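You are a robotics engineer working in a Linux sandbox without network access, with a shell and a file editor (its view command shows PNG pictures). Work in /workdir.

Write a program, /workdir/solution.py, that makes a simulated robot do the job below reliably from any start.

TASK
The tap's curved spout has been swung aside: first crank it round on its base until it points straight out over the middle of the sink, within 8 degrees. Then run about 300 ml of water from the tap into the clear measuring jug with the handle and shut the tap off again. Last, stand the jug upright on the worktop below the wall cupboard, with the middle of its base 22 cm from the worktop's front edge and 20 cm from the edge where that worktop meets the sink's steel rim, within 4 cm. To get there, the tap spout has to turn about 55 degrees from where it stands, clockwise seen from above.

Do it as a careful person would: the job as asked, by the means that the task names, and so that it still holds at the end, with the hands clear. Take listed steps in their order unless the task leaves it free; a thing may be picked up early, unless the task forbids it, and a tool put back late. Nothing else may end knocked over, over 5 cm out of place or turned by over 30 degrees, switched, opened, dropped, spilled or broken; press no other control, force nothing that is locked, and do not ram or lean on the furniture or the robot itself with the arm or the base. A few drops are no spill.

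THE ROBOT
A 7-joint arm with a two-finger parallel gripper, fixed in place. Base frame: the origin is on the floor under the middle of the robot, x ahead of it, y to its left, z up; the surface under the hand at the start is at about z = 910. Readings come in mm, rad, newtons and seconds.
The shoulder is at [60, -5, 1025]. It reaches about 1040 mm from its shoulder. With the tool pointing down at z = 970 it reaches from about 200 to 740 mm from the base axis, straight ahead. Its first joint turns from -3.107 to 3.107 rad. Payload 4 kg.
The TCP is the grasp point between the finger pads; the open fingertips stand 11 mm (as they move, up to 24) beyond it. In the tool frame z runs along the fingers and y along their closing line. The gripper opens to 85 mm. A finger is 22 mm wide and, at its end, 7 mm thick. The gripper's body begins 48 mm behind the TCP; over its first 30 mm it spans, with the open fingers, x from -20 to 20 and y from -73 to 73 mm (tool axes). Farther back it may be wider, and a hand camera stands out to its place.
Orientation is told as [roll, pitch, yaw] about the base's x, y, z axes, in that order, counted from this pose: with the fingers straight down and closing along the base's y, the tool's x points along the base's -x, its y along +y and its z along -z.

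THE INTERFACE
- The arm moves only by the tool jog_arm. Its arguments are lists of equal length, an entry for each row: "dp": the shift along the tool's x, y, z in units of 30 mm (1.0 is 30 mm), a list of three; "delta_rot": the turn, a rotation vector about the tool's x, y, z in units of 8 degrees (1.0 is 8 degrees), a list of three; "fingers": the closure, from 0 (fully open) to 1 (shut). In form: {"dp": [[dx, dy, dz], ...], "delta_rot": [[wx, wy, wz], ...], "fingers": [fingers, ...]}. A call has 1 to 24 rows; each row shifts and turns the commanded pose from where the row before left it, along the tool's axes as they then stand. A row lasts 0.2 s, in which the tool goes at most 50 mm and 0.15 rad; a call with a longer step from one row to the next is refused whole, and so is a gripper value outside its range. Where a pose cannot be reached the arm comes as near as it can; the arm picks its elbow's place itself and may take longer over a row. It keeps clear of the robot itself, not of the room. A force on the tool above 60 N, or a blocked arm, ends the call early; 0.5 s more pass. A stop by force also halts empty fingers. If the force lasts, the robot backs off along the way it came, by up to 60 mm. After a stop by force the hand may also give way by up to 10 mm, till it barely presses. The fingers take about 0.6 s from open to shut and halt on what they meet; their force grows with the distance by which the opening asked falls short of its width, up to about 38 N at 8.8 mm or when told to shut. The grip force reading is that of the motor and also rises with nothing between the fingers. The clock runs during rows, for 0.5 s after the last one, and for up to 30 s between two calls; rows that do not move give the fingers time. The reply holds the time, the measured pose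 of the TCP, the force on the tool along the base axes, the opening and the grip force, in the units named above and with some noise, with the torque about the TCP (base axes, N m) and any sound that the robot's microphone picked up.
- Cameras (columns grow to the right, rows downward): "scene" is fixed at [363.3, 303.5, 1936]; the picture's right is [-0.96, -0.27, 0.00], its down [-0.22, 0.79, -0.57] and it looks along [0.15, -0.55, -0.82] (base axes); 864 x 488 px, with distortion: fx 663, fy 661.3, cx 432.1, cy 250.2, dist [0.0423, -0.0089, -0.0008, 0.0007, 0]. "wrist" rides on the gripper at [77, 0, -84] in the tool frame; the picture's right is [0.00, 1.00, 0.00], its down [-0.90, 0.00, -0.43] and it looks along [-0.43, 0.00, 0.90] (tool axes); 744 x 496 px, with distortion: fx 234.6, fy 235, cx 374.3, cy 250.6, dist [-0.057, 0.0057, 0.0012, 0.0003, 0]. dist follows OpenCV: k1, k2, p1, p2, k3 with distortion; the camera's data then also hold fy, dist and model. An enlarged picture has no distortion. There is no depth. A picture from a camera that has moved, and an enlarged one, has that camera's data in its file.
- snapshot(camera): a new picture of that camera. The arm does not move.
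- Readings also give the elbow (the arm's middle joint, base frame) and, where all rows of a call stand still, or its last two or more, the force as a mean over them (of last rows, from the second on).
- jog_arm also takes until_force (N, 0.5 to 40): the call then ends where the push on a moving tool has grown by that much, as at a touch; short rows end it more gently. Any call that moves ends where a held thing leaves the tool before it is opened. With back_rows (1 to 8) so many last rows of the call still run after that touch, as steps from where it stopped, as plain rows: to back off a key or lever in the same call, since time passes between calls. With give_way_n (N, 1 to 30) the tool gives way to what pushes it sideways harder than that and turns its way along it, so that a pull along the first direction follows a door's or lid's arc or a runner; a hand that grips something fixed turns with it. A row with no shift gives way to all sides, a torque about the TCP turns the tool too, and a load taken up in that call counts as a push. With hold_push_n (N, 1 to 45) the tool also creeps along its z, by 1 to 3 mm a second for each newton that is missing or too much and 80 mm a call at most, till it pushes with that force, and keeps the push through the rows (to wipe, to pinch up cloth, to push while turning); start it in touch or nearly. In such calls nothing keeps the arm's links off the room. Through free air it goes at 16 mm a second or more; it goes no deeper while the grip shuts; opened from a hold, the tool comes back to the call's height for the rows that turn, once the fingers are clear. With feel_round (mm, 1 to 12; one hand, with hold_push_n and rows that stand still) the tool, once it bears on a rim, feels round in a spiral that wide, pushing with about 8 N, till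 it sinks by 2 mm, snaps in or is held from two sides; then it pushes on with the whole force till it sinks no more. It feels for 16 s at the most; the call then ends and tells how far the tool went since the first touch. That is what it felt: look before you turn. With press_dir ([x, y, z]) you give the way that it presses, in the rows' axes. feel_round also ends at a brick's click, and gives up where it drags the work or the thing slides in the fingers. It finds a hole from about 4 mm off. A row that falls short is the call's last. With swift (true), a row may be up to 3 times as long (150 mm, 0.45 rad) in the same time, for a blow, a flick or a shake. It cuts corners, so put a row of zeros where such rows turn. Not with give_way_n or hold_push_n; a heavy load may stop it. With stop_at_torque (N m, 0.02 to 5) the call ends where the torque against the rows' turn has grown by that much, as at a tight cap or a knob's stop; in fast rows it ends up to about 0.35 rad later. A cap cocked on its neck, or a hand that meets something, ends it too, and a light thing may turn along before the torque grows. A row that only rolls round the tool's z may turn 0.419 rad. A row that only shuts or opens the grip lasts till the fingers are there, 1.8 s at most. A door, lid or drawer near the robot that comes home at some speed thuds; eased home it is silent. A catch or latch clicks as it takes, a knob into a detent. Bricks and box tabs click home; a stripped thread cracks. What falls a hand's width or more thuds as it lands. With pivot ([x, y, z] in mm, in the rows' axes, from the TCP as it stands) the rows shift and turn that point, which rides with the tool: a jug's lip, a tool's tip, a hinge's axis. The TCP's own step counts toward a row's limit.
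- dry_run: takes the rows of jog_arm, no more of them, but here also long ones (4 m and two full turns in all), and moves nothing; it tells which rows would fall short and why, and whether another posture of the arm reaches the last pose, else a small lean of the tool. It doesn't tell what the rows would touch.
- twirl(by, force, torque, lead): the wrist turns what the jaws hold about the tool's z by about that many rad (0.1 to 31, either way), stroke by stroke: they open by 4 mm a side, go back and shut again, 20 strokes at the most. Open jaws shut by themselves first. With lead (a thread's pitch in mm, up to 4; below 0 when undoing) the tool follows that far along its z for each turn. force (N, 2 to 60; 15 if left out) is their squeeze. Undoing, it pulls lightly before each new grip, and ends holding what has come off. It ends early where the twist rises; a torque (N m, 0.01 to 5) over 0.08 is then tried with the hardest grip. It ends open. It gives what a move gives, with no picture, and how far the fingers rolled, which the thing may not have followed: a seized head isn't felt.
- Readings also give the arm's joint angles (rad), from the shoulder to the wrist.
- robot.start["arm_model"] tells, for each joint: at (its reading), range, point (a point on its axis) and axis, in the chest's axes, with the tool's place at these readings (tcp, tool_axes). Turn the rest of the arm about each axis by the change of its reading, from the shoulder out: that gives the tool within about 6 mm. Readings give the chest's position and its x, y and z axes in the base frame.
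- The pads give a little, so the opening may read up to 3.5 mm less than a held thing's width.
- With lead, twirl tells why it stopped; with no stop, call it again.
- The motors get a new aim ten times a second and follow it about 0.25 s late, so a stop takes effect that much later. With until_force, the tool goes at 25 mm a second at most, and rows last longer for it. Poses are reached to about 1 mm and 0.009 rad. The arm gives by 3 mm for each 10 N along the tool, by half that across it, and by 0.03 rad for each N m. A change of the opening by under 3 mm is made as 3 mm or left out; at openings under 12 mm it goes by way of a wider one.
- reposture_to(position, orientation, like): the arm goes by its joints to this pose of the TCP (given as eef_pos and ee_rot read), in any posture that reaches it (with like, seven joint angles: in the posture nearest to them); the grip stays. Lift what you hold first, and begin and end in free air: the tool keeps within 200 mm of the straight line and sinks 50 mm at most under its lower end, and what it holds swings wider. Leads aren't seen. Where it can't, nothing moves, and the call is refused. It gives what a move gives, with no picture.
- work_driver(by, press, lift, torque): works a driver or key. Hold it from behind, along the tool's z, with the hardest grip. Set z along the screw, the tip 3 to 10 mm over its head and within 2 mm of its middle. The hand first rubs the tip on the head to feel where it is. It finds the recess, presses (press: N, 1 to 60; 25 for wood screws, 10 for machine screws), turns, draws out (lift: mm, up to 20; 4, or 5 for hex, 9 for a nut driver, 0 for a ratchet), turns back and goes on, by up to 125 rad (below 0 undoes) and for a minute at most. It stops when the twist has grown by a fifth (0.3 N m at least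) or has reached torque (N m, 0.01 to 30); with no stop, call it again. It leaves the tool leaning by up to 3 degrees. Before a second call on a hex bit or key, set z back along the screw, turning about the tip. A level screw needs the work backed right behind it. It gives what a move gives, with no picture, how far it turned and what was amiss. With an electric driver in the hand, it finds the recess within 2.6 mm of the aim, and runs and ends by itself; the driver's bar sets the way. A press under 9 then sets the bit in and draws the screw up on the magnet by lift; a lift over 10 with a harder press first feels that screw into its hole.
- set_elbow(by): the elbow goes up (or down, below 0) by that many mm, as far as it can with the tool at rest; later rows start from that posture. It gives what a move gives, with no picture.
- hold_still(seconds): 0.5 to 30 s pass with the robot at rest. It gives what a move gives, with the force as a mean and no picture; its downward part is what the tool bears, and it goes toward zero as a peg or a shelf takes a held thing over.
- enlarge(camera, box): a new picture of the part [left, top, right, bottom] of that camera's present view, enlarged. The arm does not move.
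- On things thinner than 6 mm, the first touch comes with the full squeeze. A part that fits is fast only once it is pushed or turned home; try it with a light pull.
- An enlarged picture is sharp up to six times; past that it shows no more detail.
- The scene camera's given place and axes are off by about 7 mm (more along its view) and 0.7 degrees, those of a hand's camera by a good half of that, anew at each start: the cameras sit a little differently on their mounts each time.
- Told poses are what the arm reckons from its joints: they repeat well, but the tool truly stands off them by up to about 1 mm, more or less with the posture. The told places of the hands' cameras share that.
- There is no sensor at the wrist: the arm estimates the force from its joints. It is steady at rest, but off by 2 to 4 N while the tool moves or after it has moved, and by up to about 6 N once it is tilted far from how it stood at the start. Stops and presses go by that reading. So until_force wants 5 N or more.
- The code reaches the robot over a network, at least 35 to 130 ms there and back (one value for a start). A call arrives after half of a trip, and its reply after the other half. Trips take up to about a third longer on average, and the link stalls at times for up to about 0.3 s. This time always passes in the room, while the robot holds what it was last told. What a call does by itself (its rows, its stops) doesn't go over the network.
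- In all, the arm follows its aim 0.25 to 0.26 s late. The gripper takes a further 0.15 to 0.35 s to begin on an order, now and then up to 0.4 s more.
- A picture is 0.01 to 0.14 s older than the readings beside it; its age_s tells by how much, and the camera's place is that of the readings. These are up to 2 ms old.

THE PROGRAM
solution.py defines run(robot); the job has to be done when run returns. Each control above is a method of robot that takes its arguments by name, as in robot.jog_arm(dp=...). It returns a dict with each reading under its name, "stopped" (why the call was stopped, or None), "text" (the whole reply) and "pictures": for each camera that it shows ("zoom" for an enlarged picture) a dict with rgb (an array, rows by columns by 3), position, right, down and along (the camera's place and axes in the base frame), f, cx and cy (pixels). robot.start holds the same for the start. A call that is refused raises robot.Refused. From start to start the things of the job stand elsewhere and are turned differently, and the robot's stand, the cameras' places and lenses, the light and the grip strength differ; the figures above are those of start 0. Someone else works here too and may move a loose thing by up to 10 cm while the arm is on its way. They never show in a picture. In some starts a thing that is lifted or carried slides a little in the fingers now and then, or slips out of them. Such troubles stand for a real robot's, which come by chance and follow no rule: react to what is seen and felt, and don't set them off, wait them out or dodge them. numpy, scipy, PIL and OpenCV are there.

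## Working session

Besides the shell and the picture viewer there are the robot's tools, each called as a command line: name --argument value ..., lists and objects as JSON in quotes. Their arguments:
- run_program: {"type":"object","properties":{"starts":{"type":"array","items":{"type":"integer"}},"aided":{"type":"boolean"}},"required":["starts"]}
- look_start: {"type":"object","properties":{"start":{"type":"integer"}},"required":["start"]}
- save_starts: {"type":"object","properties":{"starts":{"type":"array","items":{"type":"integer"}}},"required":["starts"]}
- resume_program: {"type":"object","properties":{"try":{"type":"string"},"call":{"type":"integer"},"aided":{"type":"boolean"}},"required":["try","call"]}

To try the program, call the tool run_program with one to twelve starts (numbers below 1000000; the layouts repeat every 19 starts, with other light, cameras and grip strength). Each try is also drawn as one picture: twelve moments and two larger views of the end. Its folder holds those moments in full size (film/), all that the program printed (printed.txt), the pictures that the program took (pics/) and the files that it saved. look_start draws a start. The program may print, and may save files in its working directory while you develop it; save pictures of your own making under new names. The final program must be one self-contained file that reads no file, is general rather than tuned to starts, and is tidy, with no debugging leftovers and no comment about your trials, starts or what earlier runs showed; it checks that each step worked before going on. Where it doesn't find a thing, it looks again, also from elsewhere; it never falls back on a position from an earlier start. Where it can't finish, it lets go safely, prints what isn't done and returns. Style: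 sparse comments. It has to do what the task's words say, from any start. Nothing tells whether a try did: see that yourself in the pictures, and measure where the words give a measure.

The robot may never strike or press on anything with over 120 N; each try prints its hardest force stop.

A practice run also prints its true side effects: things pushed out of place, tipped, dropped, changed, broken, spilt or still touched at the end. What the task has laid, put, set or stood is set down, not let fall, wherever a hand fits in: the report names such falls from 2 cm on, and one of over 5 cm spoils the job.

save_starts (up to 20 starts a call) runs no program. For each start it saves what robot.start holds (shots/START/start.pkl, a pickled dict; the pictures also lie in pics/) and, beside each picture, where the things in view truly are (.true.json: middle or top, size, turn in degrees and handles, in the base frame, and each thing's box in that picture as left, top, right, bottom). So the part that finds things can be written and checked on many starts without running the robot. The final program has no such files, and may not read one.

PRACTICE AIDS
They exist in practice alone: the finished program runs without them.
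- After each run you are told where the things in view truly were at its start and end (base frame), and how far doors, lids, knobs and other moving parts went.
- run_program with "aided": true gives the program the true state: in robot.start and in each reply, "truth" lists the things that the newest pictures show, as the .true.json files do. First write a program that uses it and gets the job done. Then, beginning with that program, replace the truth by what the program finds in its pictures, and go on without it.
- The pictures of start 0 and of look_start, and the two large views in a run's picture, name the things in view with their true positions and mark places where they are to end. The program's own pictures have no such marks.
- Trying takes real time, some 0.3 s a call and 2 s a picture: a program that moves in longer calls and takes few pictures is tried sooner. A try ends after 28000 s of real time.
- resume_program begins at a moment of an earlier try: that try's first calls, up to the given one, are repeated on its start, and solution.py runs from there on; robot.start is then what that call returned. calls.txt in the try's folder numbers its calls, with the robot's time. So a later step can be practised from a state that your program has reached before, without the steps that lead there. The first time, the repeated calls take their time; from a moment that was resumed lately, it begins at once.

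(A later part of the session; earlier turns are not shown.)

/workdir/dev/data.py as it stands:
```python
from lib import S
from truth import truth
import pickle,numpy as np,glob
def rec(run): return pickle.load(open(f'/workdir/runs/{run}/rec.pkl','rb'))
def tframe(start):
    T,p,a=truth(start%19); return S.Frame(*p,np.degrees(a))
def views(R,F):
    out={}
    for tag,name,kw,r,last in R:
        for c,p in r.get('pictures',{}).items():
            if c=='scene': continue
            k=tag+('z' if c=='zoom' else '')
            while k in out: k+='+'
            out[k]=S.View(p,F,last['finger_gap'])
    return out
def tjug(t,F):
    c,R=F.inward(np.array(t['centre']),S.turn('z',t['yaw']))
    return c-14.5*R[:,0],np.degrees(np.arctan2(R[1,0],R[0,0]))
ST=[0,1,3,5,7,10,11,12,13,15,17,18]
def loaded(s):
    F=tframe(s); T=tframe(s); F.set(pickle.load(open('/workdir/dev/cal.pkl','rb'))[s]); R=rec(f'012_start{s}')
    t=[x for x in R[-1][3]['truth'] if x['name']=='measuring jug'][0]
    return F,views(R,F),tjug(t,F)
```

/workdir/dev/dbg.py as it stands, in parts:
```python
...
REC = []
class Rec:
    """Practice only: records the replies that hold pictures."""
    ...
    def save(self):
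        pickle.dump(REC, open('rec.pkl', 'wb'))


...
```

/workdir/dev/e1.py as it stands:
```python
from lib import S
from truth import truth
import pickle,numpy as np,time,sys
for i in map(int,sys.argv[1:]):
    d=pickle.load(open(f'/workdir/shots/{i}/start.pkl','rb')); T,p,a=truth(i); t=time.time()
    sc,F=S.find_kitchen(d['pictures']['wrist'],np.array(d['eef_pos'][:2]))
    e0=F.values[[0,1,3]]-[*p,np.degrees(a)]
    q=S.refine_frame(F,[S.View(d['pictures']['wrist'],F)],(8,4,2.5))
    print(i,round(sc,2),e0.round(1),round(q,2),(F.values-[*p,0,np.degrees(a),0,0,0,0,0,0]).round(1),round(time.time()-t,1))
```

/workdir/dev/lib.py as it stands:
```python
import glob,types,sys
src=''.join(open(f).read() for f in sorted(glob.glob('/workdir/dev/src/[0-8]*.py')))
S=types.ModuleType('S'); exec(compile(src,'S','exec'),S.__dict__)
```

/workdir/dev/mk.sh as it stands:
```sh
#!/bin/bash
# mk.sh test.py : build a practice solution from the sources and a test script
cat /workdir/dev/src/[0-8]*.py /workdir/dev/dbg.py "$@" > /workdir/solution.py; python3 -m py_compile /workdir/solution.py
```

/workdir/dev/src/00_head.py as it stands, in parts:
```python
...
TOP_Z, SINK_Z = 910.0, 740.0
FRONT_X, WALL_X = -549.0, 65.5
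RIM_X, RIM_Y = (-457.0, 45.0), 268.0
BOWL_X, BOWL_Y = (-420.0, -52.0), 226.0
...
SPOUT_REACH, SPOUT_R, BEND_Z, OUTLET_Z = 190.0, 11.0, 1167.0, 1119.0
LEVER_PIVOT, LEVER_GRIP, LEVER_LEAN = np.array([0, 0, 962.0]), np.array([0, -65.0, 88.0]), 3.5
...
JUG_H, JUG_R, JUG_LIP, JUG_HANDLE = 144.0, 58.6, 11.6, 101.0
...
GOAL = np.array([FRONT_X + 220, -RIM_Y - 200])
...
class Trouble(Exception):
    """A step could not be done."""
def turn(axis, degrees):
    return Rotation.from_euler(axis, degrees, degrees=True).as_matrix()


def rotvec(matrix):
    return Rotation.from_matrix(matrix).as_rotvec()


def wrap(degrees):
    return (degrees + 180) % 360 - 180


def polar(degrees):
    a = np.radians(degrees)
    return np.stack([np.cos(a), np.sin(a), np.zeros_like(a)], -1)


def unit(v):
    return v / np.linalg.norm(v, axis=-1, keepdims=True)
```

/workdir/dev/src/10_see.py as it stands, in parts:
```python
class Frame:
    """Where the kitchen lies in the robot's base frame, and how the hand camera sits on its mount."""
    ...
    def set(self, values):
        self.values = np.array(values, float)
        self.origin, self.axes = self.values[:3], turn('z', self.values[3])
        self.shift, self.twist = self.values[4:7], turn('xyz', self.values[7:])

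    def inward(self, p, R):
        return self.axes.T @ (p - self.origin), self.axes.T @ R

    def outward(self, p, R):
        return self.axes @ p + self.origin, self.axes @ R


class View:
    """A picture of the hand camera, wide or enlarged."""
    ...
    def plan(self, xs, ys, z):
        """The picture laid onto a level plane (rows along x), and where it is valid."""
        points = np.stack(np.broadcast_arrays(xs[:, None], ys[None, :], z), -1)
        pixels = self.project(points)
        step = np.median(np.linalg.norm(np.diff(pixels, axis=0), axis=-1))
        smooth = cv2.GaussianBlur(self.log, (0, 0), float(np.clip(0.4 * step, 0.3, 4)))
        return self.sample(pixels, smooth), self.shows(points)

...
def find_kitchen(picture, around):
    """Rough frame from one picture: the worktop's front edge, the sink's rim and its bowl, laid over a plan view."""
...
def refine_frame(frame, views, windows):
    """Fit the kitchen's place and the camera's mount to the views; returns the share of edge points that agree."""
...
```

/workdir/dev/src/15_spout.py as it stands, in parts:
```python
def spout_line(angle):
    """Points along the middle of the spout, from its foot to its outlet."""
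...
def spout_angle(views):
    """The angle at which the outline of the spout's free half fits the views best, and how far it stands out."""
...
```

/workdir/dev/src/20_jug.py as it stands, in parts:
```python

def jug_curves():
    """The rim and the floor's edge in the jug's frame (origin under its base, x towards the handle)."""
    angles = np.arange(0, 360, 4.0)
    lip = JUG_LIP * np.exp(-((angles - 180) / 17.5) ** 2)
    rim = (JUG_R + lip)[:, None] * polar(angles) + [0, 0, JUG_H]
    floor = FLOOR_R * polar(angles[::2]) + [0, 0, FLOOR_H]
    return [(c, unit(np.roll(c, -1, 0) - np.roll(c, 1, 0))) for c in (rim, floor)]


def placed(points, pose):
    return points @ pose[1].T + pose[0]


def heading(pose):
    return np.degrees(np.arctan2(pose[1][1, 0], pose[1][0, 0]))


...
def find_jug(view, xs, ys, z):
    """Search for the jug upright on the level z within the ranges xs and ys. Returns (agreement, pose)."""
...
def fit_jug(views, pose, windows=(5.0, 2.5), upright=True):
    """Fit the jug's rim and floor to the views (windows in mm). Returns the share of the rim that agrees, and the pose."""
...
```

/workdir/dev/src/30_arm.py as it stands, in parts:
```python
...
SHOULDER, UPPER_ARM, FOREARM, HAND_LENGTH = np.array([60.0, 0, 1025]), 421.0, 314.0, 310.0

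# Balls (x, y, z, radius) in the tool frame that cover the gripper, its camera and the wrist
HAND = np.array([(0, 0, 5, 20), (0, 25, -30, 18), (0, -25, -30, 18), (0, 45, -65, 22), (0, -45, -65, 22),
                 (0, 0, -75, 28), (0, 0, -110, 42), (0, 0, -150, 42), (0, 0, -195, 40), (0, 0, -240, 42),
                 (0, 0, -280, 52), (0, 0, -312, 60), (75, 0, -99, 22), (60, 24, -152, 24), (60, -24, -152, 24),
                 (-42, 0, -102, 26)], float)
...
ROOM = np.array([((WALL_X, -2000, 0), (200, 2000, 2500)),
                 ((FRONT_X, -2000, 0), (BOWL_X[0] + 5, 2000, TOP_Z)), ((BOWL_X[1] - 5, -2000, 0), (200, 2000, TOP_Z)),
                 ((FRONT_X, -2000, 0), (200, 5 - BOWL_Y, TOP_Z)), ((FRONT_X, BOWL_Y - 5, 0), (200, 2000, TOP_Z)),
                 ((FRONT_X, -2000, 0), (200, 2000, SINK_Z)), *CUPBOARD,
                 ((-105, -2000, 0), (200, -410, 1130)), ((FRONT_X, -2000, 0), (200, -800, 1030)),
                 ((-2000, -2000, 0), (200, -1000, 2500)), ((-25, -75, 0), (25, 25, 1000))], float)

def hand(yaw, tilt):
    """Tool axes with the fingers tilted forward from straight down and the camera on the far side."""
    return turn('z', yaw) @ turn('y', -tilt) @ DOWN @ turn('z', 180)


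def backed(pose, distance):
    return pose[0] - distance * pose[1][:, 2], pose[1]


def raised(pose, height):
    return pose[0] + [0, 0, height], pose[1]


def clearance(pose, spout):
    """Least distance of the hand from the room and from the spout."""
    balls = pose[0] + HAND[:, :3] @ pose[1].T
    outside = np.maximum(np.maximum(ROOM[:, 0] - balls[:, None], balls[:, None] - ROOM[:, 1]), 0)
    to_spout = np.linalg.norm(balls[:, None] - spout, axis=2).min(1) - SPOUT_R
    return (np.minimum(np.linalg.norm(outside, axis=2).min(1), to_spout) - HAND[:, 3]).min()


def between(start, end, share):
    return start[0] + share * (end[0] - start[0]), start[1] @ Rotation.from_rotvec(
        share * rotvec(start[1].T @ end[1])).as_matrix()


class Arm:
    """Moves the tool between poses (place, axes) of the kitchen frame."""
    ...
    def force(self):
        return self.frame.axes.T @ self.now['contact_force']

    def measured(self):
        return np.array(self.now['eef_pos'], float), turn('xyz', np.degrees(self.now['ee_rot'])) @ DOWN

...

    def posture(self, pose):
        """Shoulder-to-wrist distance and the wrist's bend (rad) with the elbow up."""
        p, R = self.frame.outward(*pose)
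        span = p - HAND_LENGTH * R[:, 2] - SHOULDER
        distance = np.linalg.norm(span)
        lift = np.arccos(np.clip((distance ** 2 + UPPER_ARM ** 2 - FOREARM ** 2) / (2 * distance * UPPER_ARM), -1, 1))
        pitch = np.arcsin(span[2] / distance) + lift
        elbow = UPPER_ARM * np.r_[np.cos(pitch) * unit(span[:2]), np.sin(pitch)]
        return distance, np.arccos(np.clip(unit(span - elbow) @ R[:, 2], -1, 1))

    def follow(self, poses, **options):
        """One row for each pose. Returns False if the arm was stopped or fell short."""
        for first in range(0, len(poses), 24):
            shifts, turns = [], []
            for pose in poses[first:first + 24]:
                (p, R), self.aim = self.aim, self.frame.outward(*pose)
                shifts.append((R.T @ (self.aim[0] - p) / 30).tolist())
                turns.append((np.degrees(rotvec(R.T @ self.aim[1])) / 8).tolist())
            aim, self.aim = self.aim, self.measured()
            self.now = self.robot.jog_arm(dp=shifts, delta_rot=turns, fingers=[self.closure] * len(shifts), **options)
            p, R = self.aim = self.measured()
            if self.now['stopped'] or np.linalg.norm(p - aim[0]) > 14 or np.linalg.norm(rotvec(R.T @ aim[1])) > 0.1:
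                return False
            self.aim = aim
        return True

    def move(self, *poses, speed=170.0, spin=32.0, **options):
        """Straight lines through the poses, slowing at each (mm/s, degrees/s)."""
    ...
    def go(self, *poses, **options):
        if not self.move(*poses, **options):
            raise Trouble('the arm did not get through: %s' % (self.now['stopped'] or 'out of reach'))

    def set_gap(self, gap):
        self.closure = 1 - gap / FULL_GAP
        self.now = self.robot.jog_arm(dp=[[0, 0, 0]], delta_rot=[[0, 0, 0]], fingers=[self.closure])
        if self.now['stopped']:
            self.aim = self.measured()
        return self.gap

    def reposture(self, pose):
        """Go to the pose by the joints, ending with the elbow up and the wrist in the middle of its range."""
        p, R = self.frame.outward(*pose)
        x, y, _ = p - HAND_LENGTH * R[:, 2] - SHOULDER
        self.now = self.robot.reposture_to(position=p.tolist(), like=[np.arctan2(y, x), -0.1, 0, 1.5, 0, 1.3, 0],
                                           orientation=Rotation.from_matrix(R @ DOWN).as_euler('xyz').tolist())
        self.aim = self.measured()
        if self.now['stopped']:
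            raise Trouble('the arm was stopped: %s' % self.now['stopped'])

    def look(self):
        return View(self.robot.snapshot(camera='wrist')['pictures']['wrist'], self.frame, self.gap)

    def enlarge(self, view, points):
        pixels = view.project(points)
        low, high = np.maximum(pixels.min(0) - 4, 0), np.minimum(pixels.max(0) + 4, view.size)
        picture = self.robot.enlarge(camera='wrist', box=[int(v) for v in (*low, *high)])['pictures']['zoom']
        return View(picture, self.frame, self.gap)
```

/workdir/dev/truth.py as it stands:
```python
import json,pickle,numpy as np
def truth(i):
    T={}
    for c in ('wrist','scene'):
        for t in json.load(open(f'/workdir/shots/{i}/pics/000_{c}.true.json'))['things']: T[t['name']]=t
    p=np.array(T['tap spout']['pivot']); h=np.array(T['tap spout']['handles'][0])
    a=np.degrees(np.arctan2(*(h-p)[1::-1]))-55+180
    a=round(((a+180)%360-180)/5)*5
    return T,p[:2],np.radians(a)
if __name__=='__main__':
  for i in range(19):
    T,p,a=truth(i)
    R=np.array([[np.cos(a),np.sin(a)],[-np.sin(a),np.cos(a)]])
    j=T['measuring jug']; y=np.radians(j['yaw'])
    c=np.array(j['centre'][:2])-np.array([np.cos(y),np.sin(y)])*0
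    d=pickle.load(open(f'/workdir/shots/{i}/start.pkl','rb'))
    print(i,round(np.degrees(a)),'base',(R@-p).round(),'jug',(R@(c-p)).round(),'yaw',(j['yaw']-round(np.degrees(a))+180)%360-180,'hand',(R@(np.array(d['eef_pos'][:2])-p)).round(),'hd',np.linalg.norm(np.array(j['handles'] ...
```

```bash
cd /workdir/dev; python3 - <<'E'
s=open('src/30_arm.py').read()
a=s.index("# Balls (x, y, z, radius)"); b=s.index("def hand(")
models=s[a:b]; s=s[:a].rstrip('\n')+'\n\n\n'+s[b:]
a=s.index("def clearance"); b=s.index("def between"); s=s[:a]+s[b:]
a=s.index("    def posture"); b=s.index("    def follow"); s=s[:a]+s[b:]
open('src/30_arm.py','w').write(s)
open('src/40_plan.py','w').write('\n\n'+models.rstrip('\n')+'''

HUB = np.array([-390.0, -120, 1200]), hand(-10, 35)
UNDER_OUTLET = np.array([-SPOUT_REACH - 5, 0, SINK_Z])
CHUTE_X = -280.0  # where the jug goes up and down in the bowl, clear of the spout
CARRY_HEIGHT, APPROACH = 35.0, 80.0


def compose(outer, inner):
    return placed(inner[0], outer), outer[1] @ inner[1]


def relative(outer, pose):
    return outer[1].T @ (pose[0] - outer[0]), outer[1].T @ pose[1]


def in_sink(jug):
    return jug[0][2] < SINK_Z + 80


def rim_grip(at, side, tilt):
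    """The tool in the jug's frame, pinching the rim `at` degrees from the handle on the hand's left (1) or right (-1)."""
    yaw = turn('z', at - 90 * side)
    depth = 28 * np.cos(np.radians(tilt)) - 19 * np.sin(np.radians(tilt)) - 1
    return yaw @ [-2, side * (JUG_R - 1.5), JUG_H - depth], yaw @ turn('x', -4 * side) @ hand(0, tilt)


def way_out(jug):
    """The jug's poses from where it stands to the height at which it is carried."""
    if not in_sink(jug):
        return [raised(jug, CARRY_HEIGHT)]
    y = np.clip(jug[0][1], -90, 90)
    return [raised(jug, 25)] + [(np.array([CHUTE_X, y, z]), jug[1]) for z in (SINK_Z + 40, TOP_Z + CARRY_HEIGHT)]


def jug_route(start, end):
    if in_sink(start) and in_sink(end):
        return [raised(start, 25), raised(end, 25)]
    return way_out(start) + way_out(end)[::-1]


def sampled(poses):
    out = list(poses[:1])
    for a, b in zip(poses, poses[1:]):
        count = 1 + int(np.linalg.norm(b[0] - a[0]) / 45 + np.linalg.norm(rotvec(a[1].T @ b[1])) / 0.25)
        out += [between(a, b, (k + 1) / count) for k in range(count)]
    return out


def room_distance(points):
    outside = np.maximum(np.maximum(ROOM[:, 0] - points[:, None], points[:, None] - ROOM[:, 1]), 0)
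    return np.linalg.norm(outside, axis=2).min(1)


class Planner:
    """Chooses grips and routes that keep the hand clear and the arm well inside its range."""

    def __init__(self, frame):
        self.frame, self.spout = frame, np.vstack([spout_line(a) for a in range(-60, 61, 10)])

    def clearance(self, pose, jug=None):
        balls = placed(HAND[:, :3], pose)
        distance = np.minimum(room_distance(balls),
                              np.linalg.norm(balls[:, None] - self.spout, axis=2).min(1) - SPOUT_R)
        if jug is not None:
            beside = np.linalg.norm(balls[:, :2] - jug[0][:2], axis=1) - JUG_HANDLE
            distance = np.minimum(distance, np.maximum(beside, balls[:, 2] - jug[0][2] - JUG_H))
        return (distance - HAND[:, 3]).min()

    def posture(self, pose):
        """Shoulder-to-wrist distance, the wrist's bend (rad) and the hand's yaw against the arm, with the elbow up."""
        p, R = self.frame.outward(*pose)
        span = p - HAND_LENGTH * R[:, 2] - SHOULDER
        distance = np.linalg.norm(span)
        lift = np.arccos(np.clip((distance ** 2 + UPPER_ARM ** 2 - FOREARM ** 2) / (2 * distance * UPPER_ARM), -1, 1))
        pitch = np.arcsin(span[2] / distance) + lift
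        elbow = UPPER_ARM * np.r_[np.cos(pitch) * unit(span[:2]), np.sin(pitch)]
        bend = np.arccos(np.clip(unit(span - elbow) @ R[:, 2], -1, 1))
        return distance, bend, wrap(heading((p, R)) - np.degrees(np.arctan2(span[1], span[0])))

    def strain(self, poses, jug=None):
        """The worst discomfort over the poses: near 0 is easy, and over STRAIN_LIMIT is not to be tried."""
        worst = 0.0
        for pose in poses:
            distance, bend, yaw = self.posture(pose)
            excess = [(40 - self.clearance(pose, jug)) / 10, (distance - 660) / 16, (335 - distance) / 16,
                      (0.8 - bend) / 0.14, (abs(yaw) - 25) / 25]
            worst = max(worst, np.linalg.norm(np.maximum(excess, 0)))
        return worst

    def route(self, start, end, jug):
        """Waypoints for the empty hand."""
        def cost(route):
            poses = sampled([start] + route)
            return self.strain(poses[1:], jug) + 0.04 * len(poses) + 0.1 * len(route)

        leave, arrive = ([[], [backed(pose, 110)], [raised(pose, 110)]] for pose in (start, end))
        return min((a + hub + b + [end] for a in leave for hub in ([], [HUB]) for b in arrive), key=cost)

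    def transfer(self, jug, place):
        """The grip, and the jug's pose at the new place, for taking it there. None if there is no way."""
        def strain(pose, grip):
            held = [compose(p, grip) for p in [pose] + way_out(pose)]
            return self.strain(held + [backed(held[0], APPROACH)])

        endings = {}
        for side in (-1, 1):
            for tilt in (20, 25, 30, 35, 40):
                grip = rim_grip(90 * side, side, tilt)
                endings[side, tilt] = sorted((strain((place, turn('z', yaw)), grip), yaw) for yaw in range(-90, 61, 15))
        options = []
        for (side, tilt), ending in endings.items():
            for at in np.r_[-125:-40:10, 45:130:10]:
                if abs(wrap(heading(jug) + at - 90 * side + 25)) < 110:
                    first = strain(jug, rim_grip(at, side, tilt))
                    liking = abs(tilt - 22) / 15 + (abs(abs(at) - 85) / 55) ** 2
                    options += [(np.hypot(first, last) + liking, at, side, tilt, yaw) for last, yaw in ending[:4]]
        best = (np.inf, None)
        for cost, at, side, tilt, yaw in sorted(options)[:25]:
            grip, end = rim_grip(at, side, tilt), (place, turn('z', yaw + 90 * side - at))
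            route = sampled(jug_route(jug, end))
            worst = max(self.strain([compose(p, grip) for p in route]), strain(jug, grip), strain(end, grip))
            handle = room_distance(np.array([placed(np.array([JUG_HANDLE, 0, JUG_H]), p) for p in route[1:]])).min()
            cost += worst + max(0, 35 - handle) / 15
            if worst < STRAIN_LIMIT and cost < best[0]:
                best = (cost, (grip, end))
        return best[1]
''')
s=open('src/40_plan.py').read().replace("CARRY_HEIGHT, APPROACH = 35.0, 80.0","CARRY_HEIGHT, APPROACH = 35.0, 80.0\nSTRAIN_LIMIT = 3.3")
open('src/40_plan.py','w').write(s)
E
cat > e6.py <<'E'
from data import *
import time
def desc(P,jug,res):
    if res is None: return 'NONE'
    g,end=res; a=S.compose(jug,g); b=S.compose(end,g)
    route=[S.compose(p,g) for p in S.sampled([jug]+S.jug_route(jug,end)+[end])]+[S.backed(a,80),S.backed(b,80)]
    po=np.array([P.posture(p) for p in route])
    return 'at %4.0f tilt %2.0f yaw %4.0f>%4.0f hd %4.0f clr %3.0f d %3.0f-%3.0f bend %.2f st %.1f'%(np.degrees(np.arctan2(g[0][1],g[0][0])),np.degrees(np.arccos(-a[1][2,2])),S.heading(a),S.heading(b),S.heading(end),min(P.clearance(p) for p in route),po[:,0].min(),po[:,0].max(),po[:,1].min(),P.strain(route))
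if __name__=='__main__':
  for i in range(19):
    F=tframe(i); T,_,_=truth(i); c,yaw=tjug(T['measuring jug'],F); P=S.Planner(F); P.spout=S.spout_line(0)
    jug=(np.r_[c[:2],910],S.turn('z',yaw)); t=time.time()
    r=P.transfer(jug,S.UNDER_OUTLET); t=time.time()-t
    print('%2d'%i,desc(P,jug,r),'|',desc(P,r[1],P.transfer(r[1],np.r_[S.GOAL,910])) if r else '',round(t,1))
E
python3 e6.py
```

```text
 0 at  -87 tilt 20 yaw  -49>  14 hd   10 clr  24 d 433-592 bend 0.64 st 1.7 | at  -77 tilt 25 yaw   23> -77 hd  -90 clr  31 d 437-616 bend 0.68 st 1.5 0.3
 1 at  -57 tilt 30 yaw  -87>  28 hd   -5 clr  35 d 472-548 bend 0.71 st 1.3 | at  -67 tilt 25 yaw   18> -62 hd  -85 clr  36 d 465-629 bend 0.63 st 1.3 0.4
 2 at  -57 tilt 20 yaw -103>  14 hd  -20 clr  24 d 433-633 bend 0.64 st 1.7 | at  -47 tilt 25 yaw   23> -77 hd -120 clr  31 d 437-616 bend 0.68 st 1.5 0.3
 3 at  123 tilt 20 yaw -111>  14 hd  160 clr  24 d 433-625 bend 0.64 st 1.7 | at  123 tilt 20 yaw   14> -76 hd   70 clr  24 d 433-640 bend 0.64 st 1.7 0.3
 4 at -117 tilt 30 yaw  -22>  28 hd   55 clr  35 d 472-671 bend 0.71 st 1.3 | at -117 tilt 30 yaw   28> -47 hd  -20 clr  35 d 472-622 bend 0.71 st 1.3 0.3
 5 at  -67 tilt 30 yaw  -77>  28 hd    5 clr  35 d 475-665 bend 0.75 st 1.4 | at  -77 tilt 25 yaw   18> -77 hd  -90 clr  36 d 466-640 bend 0.67 st 1.2 0.3
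 6 at -127 tilt 30 yaw  -51>  28 hd   65 clr  35 d 535-665 bend 0.82 st 1.3 | at -127 tilt 30 yaw   28> -77 hd  -40 clr  35 d 535-660 bend 0.82 st 1.3 0.3
 7 at  -47 tilt 25 yaw -100>  13 hd  -30 clr  36 d 472-612 bend 0.64 st 1.3 | at  -47 tilt 25 yaw   13> -77 hd -120 clr  36 d 472-654 bend 0.64 st 1.3 0.3
 8 at -127 tilt 30 yaw  -19>  28 hd   65 clr  35 d 435-672 bend 0.71 st 1.5 | at -127 tilt 30 yaw   28> -47 hd  -10 clr  35 d 435-626 bend 0.71 st 1.5 0.3
 9 at -127 tilt 30 yaw  -35>  28 hd   65 clr  35 d 472-668 bend 0.71 st 1.3 | at -127 tilt 30 yaw   28> -47 hd  -10 clr  35 d 472-622 bend 0.71 st 1.3 0.3
10 at  113 tilt 20 yaw  -91>  14 hd  170 clr  24 d 415-577 bend 0.58 st 1.7 | at  113 tilt 20 yaw   14> -76 hd   80 clr  24 d 415-606 bend 0.58 st 1.7 0.3
11 at   53 tilt 30 yaw  -26>  28 hd -115 clr  35 d 411-651 bend 0.63 st 1.6 | at   53 tilt 30 yaw   28> -47 hd  170 clr  35 d 411-588 bend 0.63 st 1.6 0.3
12 at  -97 tilt 30 yaw  -56>  28 hd   35 clr  35 d 435-655 bend 0.71 st 1.5 | at -107 tilt 25 yaw   18> -77 hd  -60 clr  36 d 425-616 bend 0.62 st 1.5 0.3
13 at   83 tilt 30 yaw  -46>  28 hd -145 clr  35 d 515-647 bend 0.75 st 1.1 | at   73 tilt 25 yaw   18> -62 hd  135 clr  36 d 509-656 bend 0.68 st 1.0 0.3
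14 at  123 tilt 20 yaw -103>  14 hd  160 clr  24 d 433-548 bend 0.64 st 1.7 | at  123 tilt 20 yaw   14> -76 hd   70 clr  24 d 433-640 bend 0.64 st 1.7 0.3
15 at -107 tilt 30 yaw  -27>  28 hd   45 clr  35 d 472-551 bend 0.71 st 1.3 | at -117 tilt 25 yaw   18> -62 hd  -35 clr  36 d 465-629 bend 0.63 st 1.3 0.3
16 at -117 tilt 30 yaw  -39>  28 hd   55 clr  35 d 515-650 bend 0.75 st 1.1 | at -127 tilt 25 yaw   18> -62 hd  -25 clr  36 d 509-656 bend 0.68 st 1.0 0.3
17 at   87 tilt 30 yaw  -15> -13 hd  -10 clr  29 d 453-636 bend 0.60 st 1.5 | at   87 tilt 25 yaw  -13> -13 hd  -10 clr  26 d 472-551 bend 0.67 st 1.6 0.3
18 at   67 tilt 20 yaw  -26> -14 hd   10 clr  24 d 459-559 bend 0.59 st 1.6 | at  -77 tilt 25 yaw   23> -62 hd  -75 clr  31 d 477-629 bend 0.69 st 1.2 0.3
```

```bash
cd /workdir/dev; cat > e7.py <<'E'
from e6 import *
rng=np.random.default_rng(0); bad=0
for i in range(19):
    F=tframe(i); T,_,_=truth(i); c,yaw=tjug(T['measuring jug'],F); P=S.Planner(F); P.spout=S.spout_line(0)
    for k in range(14):
        d=100*S.polar(rng.uniform(0,360)); y=yaw+rng.uniform(-40,40)
        jug=(np.r_[c[:2],910]+d,S.turn('z',y))
        if jug[0][0]<-500 or jug[0][1]>-320 or (jug[0][0]>-150 and jug[0][1]>-560): continue
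        r=P.transfer(jug,S.UNDER_OUTLET)
        if r is None or float(desc(P,jug,r).split()[-1])>2.3: print(i,jug[0].round(),round(y),desc(P,jug,r))
E
python3 e7.py
```

```text
5 [-234. -591.  910.] -128 NONE
5 [-198. -544.  910.] -130 at  -47 tilt 40 yaw  -88>  27 hd  -15 clr  21 d 446-707 bend 0.60 st 3.3
5 [-225. -585.  910.] -135 NONE
5 [-275. -608.  910.] -115 at  -57 tilt 40 yaw  -84>  27 hd   -5 clr  56 d 446-698 bend 0.64 st 2.4
6 [-243. -498.  910.] 6 at   67 tilt 40 yaw  -16> -42 hd  -20 clr  16 d 494-686 bend 0.61 st 2.4
6 [-233. -465.  910.] -8 at   87 tilt 40 yaw  -10> -42 hd  -40 clr  16 d 494-674 bend 0.59 st 2.4
8 [-234. -506.  910.] 29 at   57 tilt 40 yaw   -3> -42 hd  -10 clr  19 d 388-642 bend 0.47 st 2.4
8 [-326. -529.  910.] 15 at   57 tilt 35 yaw  -17> -42 hd  -10 clr  18 d 403-619 bend 0.60 st 2.4
8 [-218. -377.  910.] 24 at   67 tilt 20 yaw    1>  46 hd   70 clr  27 d 366-643 bend 0.53 st 2.4
8 [-210. -393.  910.] 45 at   57 tilt 20 yaw   11>  46 hd   80 clr  27 d 366-665 bend 0.53 st 2.4
```

```bash
cd /workdir/dev; sed -i 's/for tilt in (20, 25, 30, 35, 40):/for tilt in range(20, 46, 5):/; s/for at in np.r_\[-125:-40:10, 45:130:10\]:/for at in np.r_[-145:-30:10, 35:150:10]:/; s/(abs(abs(at) - 85) \/ 55) \*\* 2/(abs(abs(at) - 88) \/ 48) ** 4/' src/40_plan.py; python3 e7.py; python3 e6.py | cut -c1-160
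```

```text
5 [-234. -591.  910.] -128 at  -47 tilt 45 yaw  -87>  26 hd  -15 clr  56 d 433-692 bend 0.47 st 2.4
6 [-259. -522.  910.] 11 at   57 tilt 45 yaw  -20> -41 hd  -10 clr  21 d 480-667 bend 0.47 st 2.4
6 [-243. -498.  910.] 6 at   67 tilt 45 yaw  -15> -41 hd  -20 clr  20 d 480-664 bend 0.45 st 2.5
8 [-234. -506.  910.] 29 at   57 tilt 40 yaw   -3> -42 hd  -10 clr  19 d 388-642 bend 0.47 st 2.4
8 [-326. -529.  910.] 15 at   57 tilt 35 yaw  -17> -42 hd  -10 clr  18 d 403-619 bend 0.60 st 2.4
8 [-263. -525.  910.] 26 at   57 tilt 35 yaw   -6> -42 hd  -10 clr  15 d 403-656 bend 0.61 st 2.7
8 [-210. -393.  910.] 45 at   57 tilt 20 yaw   11>  46 hd   80 clr  27 d 366-665 bend 0.53 st 2.4
 0 at  -87 tilt 20 yaw  -49>  14 hd   10 clr  24 d 433-592 bend 0.64 st 1.7 | at  -77 tilt 25 yaw   23> -77 hd  -90 clr  31 d 437-616 bend 0.68 st 1.5 0.4
 1 at  -57 tilt 30 yaw  -87>  28 hd   -5 clr  35 d 472-548 bend 0.71 st 1.3 | at  -67 tilt 25 yaw   18> -62 hd  -85 clr  36 d 465-629 bend 0.63 st 1.3 0.4
 2 at  -57 tilt 20 yaw -103>  14 hd  -20 clr  24 d 433-633 bend 0.64 st 1.7 | at  -47 tilt 25 yaw   23> -77 hd -120 clr  31 d 437-616 bend 0.68 st 1.5 0.4
 3 at  123 tilt 20 yaw -111>  14 hd  160 clr  24 d 433-625 bend 0.64 st 1.7 | at  113 tilt 20 yaw    4> -76 hd   80 clr  24 d 413-640 bend 0.54 st 1.8 0.4
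 4 at -117 tilt 30 yaw  -22>  28 hd   55 clr  35 d 472-671 bend 0.71 st 1.3 | at -117 tilt 30 yaw   28> -47 hd  -20 clr  35 d 472-622 bend 0.71 st 1.3 0.2
 5 at  -67 tilt 30 yaw  -77>  28 hd    5 clr  35 d 475-665 bend 0.75 st 1.4 | at  -77 tilt 25 yaw   18> -77 hd  -90 clr  36 d 466-640 bend 0.67 st 1.2 0.4
 6 at -127 tilt 30 yaw  -51>  28 hd   65 clr  35 d 535-665 bend 0.82 st 1.3 | at -127 tilt 30 yaw   28> -77 hd  -40 clr  35 d 535-660 bend 0.82 st 1.3 0.4
 7 at  -47 tilt 25 yaw -100>  13 hd  -30 clr  36 d 472-612 bend 0.64 st 1.3 | at  -47 tilt 25 yaw   13> -77 hd -120 clr  36 d 472-654 bend 0.64 st 1.3 0.3
 8 at -127 tilt 30 yaw  -19>  28 hd   65 clr  35 d 435-672 bend 0.71 st 1.5 | at -127 tilt 30 yaw   28> -47 hd  -10 clr  35 d 435-626 bend 0.71 st 1.5 0.3
 9 at -127 tilt 30 yaw  -35>  28 hd   65 clr  35 d 472-668 bend 0.71 st 1.3 | at -127 tilt 30 yaw   28> -47 hd  -10 clr  35 d 472-622 bend 0.71 st 1.3 0.3
10 at  113 tilt 20 yaw  -91>  14 hd  170 clr  24 d 415-577 bend 0.58 st 1.7 | at  113 tilt 20 yaw   14> -76 hd   80 clr  24 d 415-606 bend 0.58 st 1.7 0.3
11 at   53 tilt 30 yaw  -26>  28 hd -115 clr  35 d 411-651 bend 0.63 st 1.6 | at   53 tilt 30 yaw   28> -47 hd  170 clr  35 d 411-588 bend 0.63 st 1.6 0.3
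12 at  -97 tilt 30 yaw  -56>  28 hd   35 clr  35 d 435-655 bend 0.71 st 1.5 | at -107 tilt 25 yaw   18> -77 hd  -60 clr  36 d 425-616 bend 0.62 st 1.5 0.3
13 at   83 tilt 30 yaw  -46>  28 hd -145 clr  35 d 515-647 bend 0.75 st 1.1 | at   73 tilt 25 yaw   18> -62 hd  135 clr  36 d 509-656 bend 0.68 st 1.0 0.3
14 at  123 tilt 20 yaw -103>  14 hd  160 clr  24 d 433-548 bend 0.64 st 1.7 | at  113 tilt 20 yaw    4> -76 hd   80 clr  24 d 413-640 bend 0.54 st 1.8 0.4
15 at -107 tilt 30 yaw  -27>  28 hd   45 clr  35 d 472-551 bend 0.71 st 1.3 | at -117 tilt 25 yaw   18> -62 hd  -35 clr  36 d 465-629 bend 0.63 st 1.3 0.4
16 at -117 tilt 30 yaw  -39>  28 hd   55 clr  35 d 515-650 bend 0.75 st 1.1 | at -127 tilt 25 yaw   18> -62 hd  -25 clr  36 d 509-656 bend 0.68 st 1.0 0.3
17 at   87 tilt 30 yaw  -15> -13 hd  -10 clr  29 d 453-636 bend 0.60 st 1.5 | at   87 tilt 25 yaw  -13> -13 hd  -10 clr  26 d 472-551 bend 0.67 st 1.6 0.4
18 at -117 tilt 30 yaw  -29>  28 hd   55 clr  35 d 472-580 bend 0.71 st 1.3 | at -117 tilt 30 yaw   28> -47 hd  -20 clr  35 d 472-622 bend 0.71 st 1.3 0.4
```

```bash
cd /workdir/dev; python3 e1.py $(seq 0 18) | cut -c1-60 | awk '{print $1,$2,$0}' | cut -c1-70 | sed 's/^[^ ]* [^ ]* //' ; cat > src/50_job.py <<'E'


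def viewpoint(x, y, z, yaw, tilt):
    return np.array([x, y, z], float), hand(yaw, tilt)


FIRST_VIEW = viewpoint(-400, 0, 1250, 0, 25)
SPOUT_VIEWS = [viewpoint(-380, 40, 1220, -20, 55), viewpoint(-330, -200, 1220, 20, 55), viewpoint(-400, -90, 1170, 0, 52)]
WORKTOP_VIEWS = [viewpoint(-420, -250, 1200, -40, 35), viewpoint(-380, -400, 1190, -50, 28),
                 viewpoint(-470, -400, 1180, -15, 40)]
SINK_VIEWS = [viewpoint(-340, -20, 1010, 0, 40), viewpoint(-300, -150, 1000, 15, 40), viewpoint(-380, 0, 1120, 0, 30)]
WORKTOP = (FRONT_X, -60), (-860, -RIM_Y), TOP_Z
SINK = (BOWL_X[0] + 50, BOWL_X[1] - 50), (50 - BOWL_Y, BOWL_Y - 50), SINK_Z
JUG_GAP, TAP_GAP = 38.0, 60.0


def spout_grip(angle):
    return SPOUT_REACH * polar(180 + angle) + [0, 0, 1152], hand(angle - 30, 52)


def lever_grip(angle):
    swing = turn('y', -angle)
    return LEVER_PIVOT + swing @ LEVER_GRIP, swing @ turn('x', LEVER_LEAN) @ hand(22, 46)


class Job:
    def __init__(self, robot):
        self.robot, self.frame = robot, Frame()
        self.arm, self.plan = Arm(robot, self.frame), Planner(self.frame)
        self.jug = None  # the jug's pose while it stands
        self.grip = None  # the tool's pose in the jug's frame while it is held

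    def travel(self, pose):
        self.arm.go(*self.plan.route(self.arm.pose(), pose, self.jug))

    def look_from(self, pose):
        self.travel(pose)
        return self.arm.look()

    def survey(self):
        picture, (place, axes) = self.robot.start['pictures']['wrist'], self.arm.measured()
        for swivel in (40, -40, 80, -80, None):
            self.frame.set(find_kitchen(picture, place[:2])[1].values)
            views = [View(picture, self.frame)]
            if refine_frame(self.frame, views, (8, 4, 2.5)) > 0.65:
                break
            if swivel is None:
                raise Trouble('the sink was not found')
            self.arm.move(self.frame.inward(place + [0, 0, 20], turn('z', swivel) @ axes))
            picture = self.robot.snapshot(camera='wrist')['pictures']['wrist']
        self.arm.reposture(FIRST_VIEW)
        views.append(self.arm.look())
        refine_frame(self.frame, views, (8, 4))
        views += [self.look_from(pose) for pose in SPOUT_VIEWS[:2]]
        if refine_frame(self.frame, views, (6, 4, 2.5)) < 0.7:
            raise Trouble('the pictures of the sink do not agree')
        return views[2:]

    def measure_spout(self, views):
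        for pose in SPOUT_VIEWS[len(views):] + [None]:
            if len(views) > 1:
                angle, margin = spout_angle(views)
                print('spout', angle, margin)
                if margin > (1.3 if pose else 1.1):
                    self.plan.spout = spout_line(angle)
                    return angle
            if pose:
                views = views + [self.look_from(pose)]
        raise Trouble('the spout was not made out')

    def turn_spout(self, views):
        angle = self.measure_spout(views)
        for _ in range(3):
            if abs(angle) < 4:
                return
            self.arm.set_gap(TAP_GAP)
            self.travel(backed(spout_grip(angle), 90))
            if self.arm.move(spout_grip(angle), speed=25, until_force=10) and 17 < self.arm.set_gap(0) < 27:
                self.arm.follow([spout_grip(a) for a in np.linspace(angle, 0.5, 2 + int(abs(angle) / 2.5))[1:]])
            self.let_go(TAP_GAP, 90)
            self.plan.spout = np.vstack([spout_line(a) for a in np.linspace(0, angle, 8)])
            angle = self.measure_spout([])
        if abs(angle) > 7:
            raise Trouble('the spout stands %.0f degrees off' % angle)

    def let_go(self, gap, distance):
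        self.arm.set_gap(gap)
        self.arm.go(backed(self.arm.pose(), distance), speed=80)

    def locate_jug(self, sink_first):
        searches = [(pose, WORKTOP) for pose in WORKTOP_VIEWS], [(pose, SINK) for pose in SINK_VIEWS]
        for pose, region in 2 * (searches[sink_first] + searches[not sink_first]):
            view = self.look_from(pose)
            agreement, jug = find_jug(view, *region)
            print('locate', round(agreement, 2), jug and jug[0].round(), jug and round(heading(jug)))
            if agreement > 0.5:
                agreement, jug = fit_jug([self.arm.enlarge(view, placed(JUG_BOX, jug))], jug)
                print('  zoom', round(agreement, 2), jug[0].round(), round(heading(jug)))
            if agreement > 0.75:
                self.jug = jug
                return
        raise Trouble('the jug was not found standing')

    def jug_stayed(self):
        agreement, jug = fit_jug([self.arm.look()], self.jug)
        print('stayed', round(agreement, 2), (jug[0] - self.jug[0]).round(1), round(wrap(heading(jug) - heading(self.jug)), 1))
        if agreement < 0.45:
            return False
        self.jug = jug
        return True

    def pick(self, place):
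        """Pinch the jug's rim. Returns the pose that the jug is to have at the place, or None if the grip failed."""
        transfer = self.plan.transfer(self.jug, place)
        if transfer is None:
            raise Trouble('the jug is out of reach')
        grip, end = transfer
        self.arm.set_gap(JUG_GAP)
        self.travel(backed(compose(self.jug, grip), APPROACH + 20))
        for distance in (55, 0):
            if not self.jug_stayed():
                self.arm.hold(1.0)
                return None
            if not self.arm.move(backed(compose(self.jug, grip), distance), speed=25, until_force=7):
                break
        else:
            if 3 < self.arm.set_gap(0) < 12:
                self.grip = relative(self.jug, self.arm.pose())
                return end
        print('pick failed', self.arm.now['text'])
        self.let_go(JUG_GAP, APPROACH)
        return None

    def still_held(self):
        """Whether the jug is in the fingers; follows it if it has slid."""
        if self.arm.gap < 2.5:
            return False
        tool = self.arm.pose()
        expected = compose(tool, relative(self.grip, (np.zeros(3), np.eye(3))))
        agreement, jug = fit_jug([self.arm.look()], expected, (12, 6, 3, 2), upright=False)
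        print('held', round(agreement, 2), self.arm.gap, (jug[0] - expected[0]).round(1), np.degrees(rotvec(jug[1] @ expected[1].T)).round(1), self.arm.force.round(1))
        if agreement > 0.5:
            self.grip = relative(jug, tool)
        return True

    def carry(self, end):
        """Take the held jug to its end pose and set it down. Returns False if it was lost on the way."""
        route, self.jug = jug_route(self.jug, end), None
        for pose in route:
            arrived = self.arm.move(compose(pose, self.grip), speed=100, spin=25)
            if not self.still_held():
                print('lost', self.arm.now['text'])
                self.grip = None
                self.arm.set_gap(JUG_GAP)
                return False
            if not arrived:
                raise Trouble('the arm was stopped with the jug: %s' % self.arm.now['stopped'])
        self.set_down(end)
        return True

    def set_down(self, pose):
        self.arm.go(compose(raised(pose, 10), self.grip), speed=50)
        self.arm.move(compose(raised(pose, -15), self.grip), speed=10, until_force=6)
        print('down', self.arm.now['stopped'], (self.arm.pose()[0] - compose(pose, self.grip)[0]).round(1), self.arm.force.round(1))
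        self.jug, self.grip = pose, None
        self.let_go(JUG_GAP, APPROACH)

    def bring_jug(self, place, tolerance):
        """Move the jug until it is seen standing at the place."""
        for _ in range(8):
            if np.linalg.norm(self.jug[0] - place) < tolerance:
                return
            sink_first = in_sink(self.jug)
            end = self.pick(place)
            if end is not None:
                self.carry(end)
                sink_first = self.arm.pose()[0][1] > -RIM_Y
            self.locate_jug(sink_first)
        raise Trouble('the jug could not be moved')

    def lever_angle(self):
        x, _, z = self.arm.pose()[0] - LEVER_PIVOT
        return np.degrees(np.arctan2(-x, z))

    def run_water(self, holds):
        self.arm.set_gap(JUG_GAP)
        self.travel(backed(lever_grip(0), 90))
        if not (self.arm.move(lever_grip(0), speed=25, until_force=10) and 7 < self.arm.set_gap(0) < 16):
            raise Trouble('the lever was not gripped')
        print('lever', self.arm.gap, self.arm.force.round(1), self.lever_angle())
        for hold in holds:
            t = self.arm.now['time_s']
            self.arm.follow([lever_grip(a) for a in [6, 12, 18, 24] + hold * [24] + [17, 10, 3, -3]])
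            print('pulse', hold, self.arm.now['time_s'] - t, self.arm.force.round(1), self.lever_angle())
        self.arm.go(lever_grip(-2))
        self.let_go(JUG_GAP, 90)
E
python3 - <<'E'
s=open('/workdir/dev/src/20_jug.py').read()
s=s.replace("\n\ndef jug_curves","\n\nJUG_BOX = np.array([(x, y, z) for x in (-75, JUG_HANDLE) for y in (-65, 65) for z in (0, JUG_H)])\n\n\ndef jug_curves",1)
open('/workdir/dev/src/20_jug.py','w').write(s)
s=open('/workdir/dev/src/30_arm.py').read()
s=s.replace("    def reposture(","    def hold(self, seconds):\n        self.now = self.robot.hold_still(seconds=seconds)\n\n    def reposture(",1)
open('/workdir/dev/src/30_arm.py','w').write(s)
E
cat > s2.py <<'E'


def run(robot):
    robot = Rec(robot)
    job = Job(robot)
    def levels(tag):
        for k, pose in enumerate([viewpoint(-340, -20, 1010, 0, 40), viewpoint(-300, -150, 980, 15, 45), viewpoint(-380, -60, 960, 0, 45)]):
            robot.tag = '%s%d' % (tag, k)
            view = job.look_from(pose)
            job.arm.enlarge(view, placed(JUG_BOX, job.jug))
        robot.tag = 'x'
        REC.append(('jug' + tag, 'note', {}, {'jug': job.jug, 'frame': job.frame.values}, {}))
    try:
        robot.tag = 'survey'; views = job.survey()
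        robot.tag = 'spout'; job.turn_spout(views)
        robot.tag = 'in'; job.locate_jug(False)
        job.bring_jug(UNDER_OUTLET, 20)
        levels('e')
        job.run_water([16]); levels('f')
        job.run_water([16]); levels('g')
        robot.tag = 'out'; job.bring_jug(np.r_[GOAL, TOP_Z], 15)
    except Trouble as e:
        print('TROUBLE', e)
    finally:
        robot.save()
E
./mk.sh s2.py; python3 - <<'E'
import sys; sys.path.insert(0,'/workdir/dev')
from data import *
for i in (0,1,6,10,17):
    P=S.Planner(tframe(i)); P.spout=S.spout_line(0)
    print(i,[round(P.strain([p]),1) for p in [S.HUB,S.FIRST_VIEW]+S.SPOUT_VIEWS+S.WORKTOP_VIEWS+S.SINK_VIEWS+[S.viewpoint(-300, -150, 980, 15, 45), S.viewpoint(-380, -60, 960, 0, 45)]].__repr__().replace('np.float64',''),[tuple(np.round(P.posture(S.lever_grip(a)),1).tolist()) for a in (0,24)])
E
```

```text
0 0.62 [ 2.4 -5.7  0. ] 1.0 [ 3.3 -2.   0.5 -0.1  0.  -0.4  
1 0.54 [-4.8 -7.9  0. ] 0.89 [-0.6 -5.1  0.2 -0.1  0.  -0.1 
2 0.68 [-13.    2.1   0. ] 1.0 [-3.8  6.4 -0.9  0.3  0.   0.
3 0.74 [-4.9 -4.2  0. ] 0.97 [ 1.4 -2.8 -1.   0.1  0.   0.7 
4 0.71 [ 5.2 -8.7  0. ] 1.0 [ 2.2  1.2 -0.7  0.1  0.   0.6 -
5 0.57 [-6.5 -0.7  0. ] 1.0 [-0.3  2.2  0.6  0.2  0.  -0.5  
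6 0.57 [-8.8 -3.5  0. ] 0.9 [-0.6  2.7 -3.1  0.2  0.   2.4 -
7 0.7 [-2.9 -7.7  0. ] 1.0 [-3.8  2.1 -1.   0.4  0.   0.8 -1
8 0.65 [-6.8 -3.9  0. ] 1.0 [ 1.8 -0.7 -1.6 -0.1 -0.   1.3 -
9 0.69 [-0.3  3.7  0. ] 0.98 [-1.5  3.8  0.3  0.2  0.  -0.3 
10 0.63 [ 2.8 -8.8  0. ] 1.0 [ 5.5 -7.6  1.2 -0.6  0.  -0.9 
11 0.62 [-8.3 -4.7  0. ] 0.99 [-0.6  0.4  1.5  0.3 -0.  -1.2
12 0.66 [-3.5  3.   0. ] 0.98 [ 8.5  6.7 -1.5 -0.3  0.   1.1
13 0.63 [ 1.5 -4.1  0. ] 1.0 [ 2.8 -2.   0.4 -0.6  0.  -0.3 
14 0.65 [-12.4  -9.7   0. ] 0.99 [-6.3 -0.  -0.3  0.2 -0.   
15 0.61 [-7.8  1.3  1.5] 0.99 [-4.4  1.   1.1 -0.2 -0.  -0.9
16 0.6 [-8.4 -2.3  1.5] 0.99 [-4.  -2.1  0.9  0.   0.  -0.7 
17 0.69 [ 3.3 -6.   0. ] 1.0 [ 6.1  0.6  0.3  0.5  0.  -0.2 
18 0.71 [ 1.5 -6.5  0. ] 1.0 [-1.3  0.1 -0.2  0.  -0.   0.2 
0 [(0.5), 0.0, (0.8), (2.5), (1.7), 0.0, 0.0, (1.7), (3.5), (1.7), 0.0, (1.8), (6.3)] [(612.3, 0.9, 43.8), (490.3, 0.8, 67.3)]
1 [0.0, 0.0, (0.9), (2.0), (0.7), 0.0, 0.0, (1.3), (3.9), (1.3), 0.0, (1.5), (5.6)] [(655.6, 0.9, 37.5), (530.5, 0.7, 59.4)]
6 [0.0, 0.0, (0.8), (2.0), (0.8), 0.0, (1.4), (1.1), (3.4), (1.2), 0.0, (1.4), (3.1)] [(716.2, 1.1, 40.1), (595.1, 0.7, 62.0)]
10 [(0.1), 0.0, (1.6), (2.4), (1.3), 0.0, 0.0, (1.7), (4.6), (1.5), 0.0, (1.6), (7.9)] [(594.3, 0.8, 39.1), (467.7, 0.8, 61.8)]
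17 [0.0, (0.1), (2.2), (1.4), (1.7), (0.4), 0.0, (1.0), (3.2), (2.8), (0.1), (3.0), (7.1)] [(609.8, 0.6, 22.8), (476.5, 0.6, 41.8)]
```

```bash
cd /workdir/dev; cat > e8.py <<'E'
from data import *
Ps=[S.Planner(tframe(i)) for i in (0,1,6,10,13,17)]
for P in Ps: P.spout=S.spout_line(0)
def show(name,poses): print(name,[float(round(P.strain(poses),1)) for P in Ps],'clr',round(min(Ps[0].clearance(p) for p in poses)),'d',round(max(P.posture(p)[0] for P in Ps for p in poses)),round(min(P.posture(p)[0] for P in Ps for p in poses)),'bend',round(min(P.posture(p)[1] for P in Ps for p in poses),2))
if __name__=='__main__':
  for v in [(-350,-60,1000,0,20),(-340,-100,1000,0,25),(-330,-130,980,10,25),(-300,-160,970,20,30),(-290,-170,970,15,35),(-300,-170,960,10,45),(-250,-190,970,30,30),(-330,-10,1030,0,15),(-360,-20,1080,0,15),(-320,-40,960,0,15),(-330,-200,1220,0,55),(-330,-200,1220,10,50)]:
    p=S.viewpoint(*v); show(str(v)+str((p[0]+p[1]@[77,0,-84]).round()),[p])
  for yaw in (10,20,30):
    for tilt in (45,50,55):
        def L(a):
            sw=S.turn('y',-a); return S.LEVER_PIVOT+sw@S.LEVER_GRIP, sw@S.turn('x',3.5)@S.hand(yaw,tilt)
        show((yaw,tilt),[L(-3),L(24),S.backed(L(0),90)])
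E
python3 e8.py
```

```text
(-350, -60, 1000, 0, 20)[-306.  -60. 1105.] [0.3, 0.4, 0.0, 0.5, 0.2, 0.6] clr 88 d 487 384 bend 0.72
(-340, -100, 1000, 0, 25)[-306. -100. 1109.] [0.8, 1.0, 0.6, 1.1, 0.9, 1.5] clr 95 d 484 379 bend 0.59
(-330, -130, 980, 10, 25)[-296. -124. 1089.] [1.1, 0.9, 0.7, 1.1, 0.7, 1.8] clr 89 d 505 390 bend 0.54
(-300, -160, 970, 20, 30)[-277. -152. 1081.] [1.7, 1.3, 1.3, 1.5, 1.1, 1.9] clr 63 d 537 398 bend 0.54
(-290, -170, 970, 15, 35)[-276. -166. 1083.] [1.6, 1.4, 1.2, 1.5, 1.2, 2.7] clr 56 d 521 378 bend 0.43
(-300, -170, 960, 10, 45)[-305. -171. 1074.] [1.6, 1.7, 1.5, 1.6, 1.8, 3.5] clr 49 d 462 308 bend 0.37
(-250, -190, 970, 30, 30)[-229. -178. 1081.] [2.0, 1.7, 1.7, 1.9, 1.6, 1.2] clr 44 d 613 463 bend 0.72
(-330, -10, 1030, 0, 15)[-277.  -10. 1131.] [0.0, 0.0, 0.0, 0.0, 0.0, 0.0] clr 61 d 532 435 bend 0.93
(-360, -20, 1080, 0, 15)[-307.  -20. 1181.] [0.0, 0.0, 0.0, 0.0, 0.0, 0.0] clr 94 d 542 453 bend 1.1
(-320, -40, 960, 0, 15)[-267.  -40. 1061.] [0.5, 0.3, 0.0, 0.7, 0.0, 0.4] clr 69 d 511 401 bend 0.7
(-330, -200, 1220, 0, 55)[-355. -200. 1331.] [1.6, 1.0, 1.0, 1.4, 0.7, 1.2] clr 127 d 534 423 bend 0.63
(-330, -200, 1220, 10, 50)[-345. -203. 1333.] [2.0, 1.5, 1.4, 1.8, 1.2, 0.6] clr 116 d 581 460 bend 0.9
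(10, 45) [2.6, 2.6, 3.9, 2.7, 3.2, 3.1] clr 14 d 714 442 bend 0.46
(10, 50) [2.2, 2.1, 2.7, 2.5, 2.4, 3.1] clr 21 d 691 428 bend 0.4
(10, 55) [2.4, 2.6, 2.0, 2.9, 2.2, 4.0] clr 22 d 669 418 bend 0.26
(20, 45) [3.4, 3.3, 4.8, 3.4, 3.9, 3.4] clr 7 d 733 465 bend 0.52
(20, 50) [2.5, 2.3, 3.6, 2.4, 2.6, 2.2] clr 21 d 712 454 bend 0.58
(20, 55) [2.7, 2.5, 2.5, 2.5, 2.4, 2.7] clr 22 d 693 446 bend 0.47
(30, 45) [4.3, 4.3, 6.4, 4.3, 5.3, 4.1] clr -1 d 758 494 bend 0.6
(30, 50) [3.2, 2.9, 5.3, 3.0, 4.2, 2.5] clr 21 d 740 485 bend 0.72
(30, 55) [3.5, 3.2, 4.3, 3.3, 3.1, 2.7] clr 22 d 723 477 bend 0.68
```

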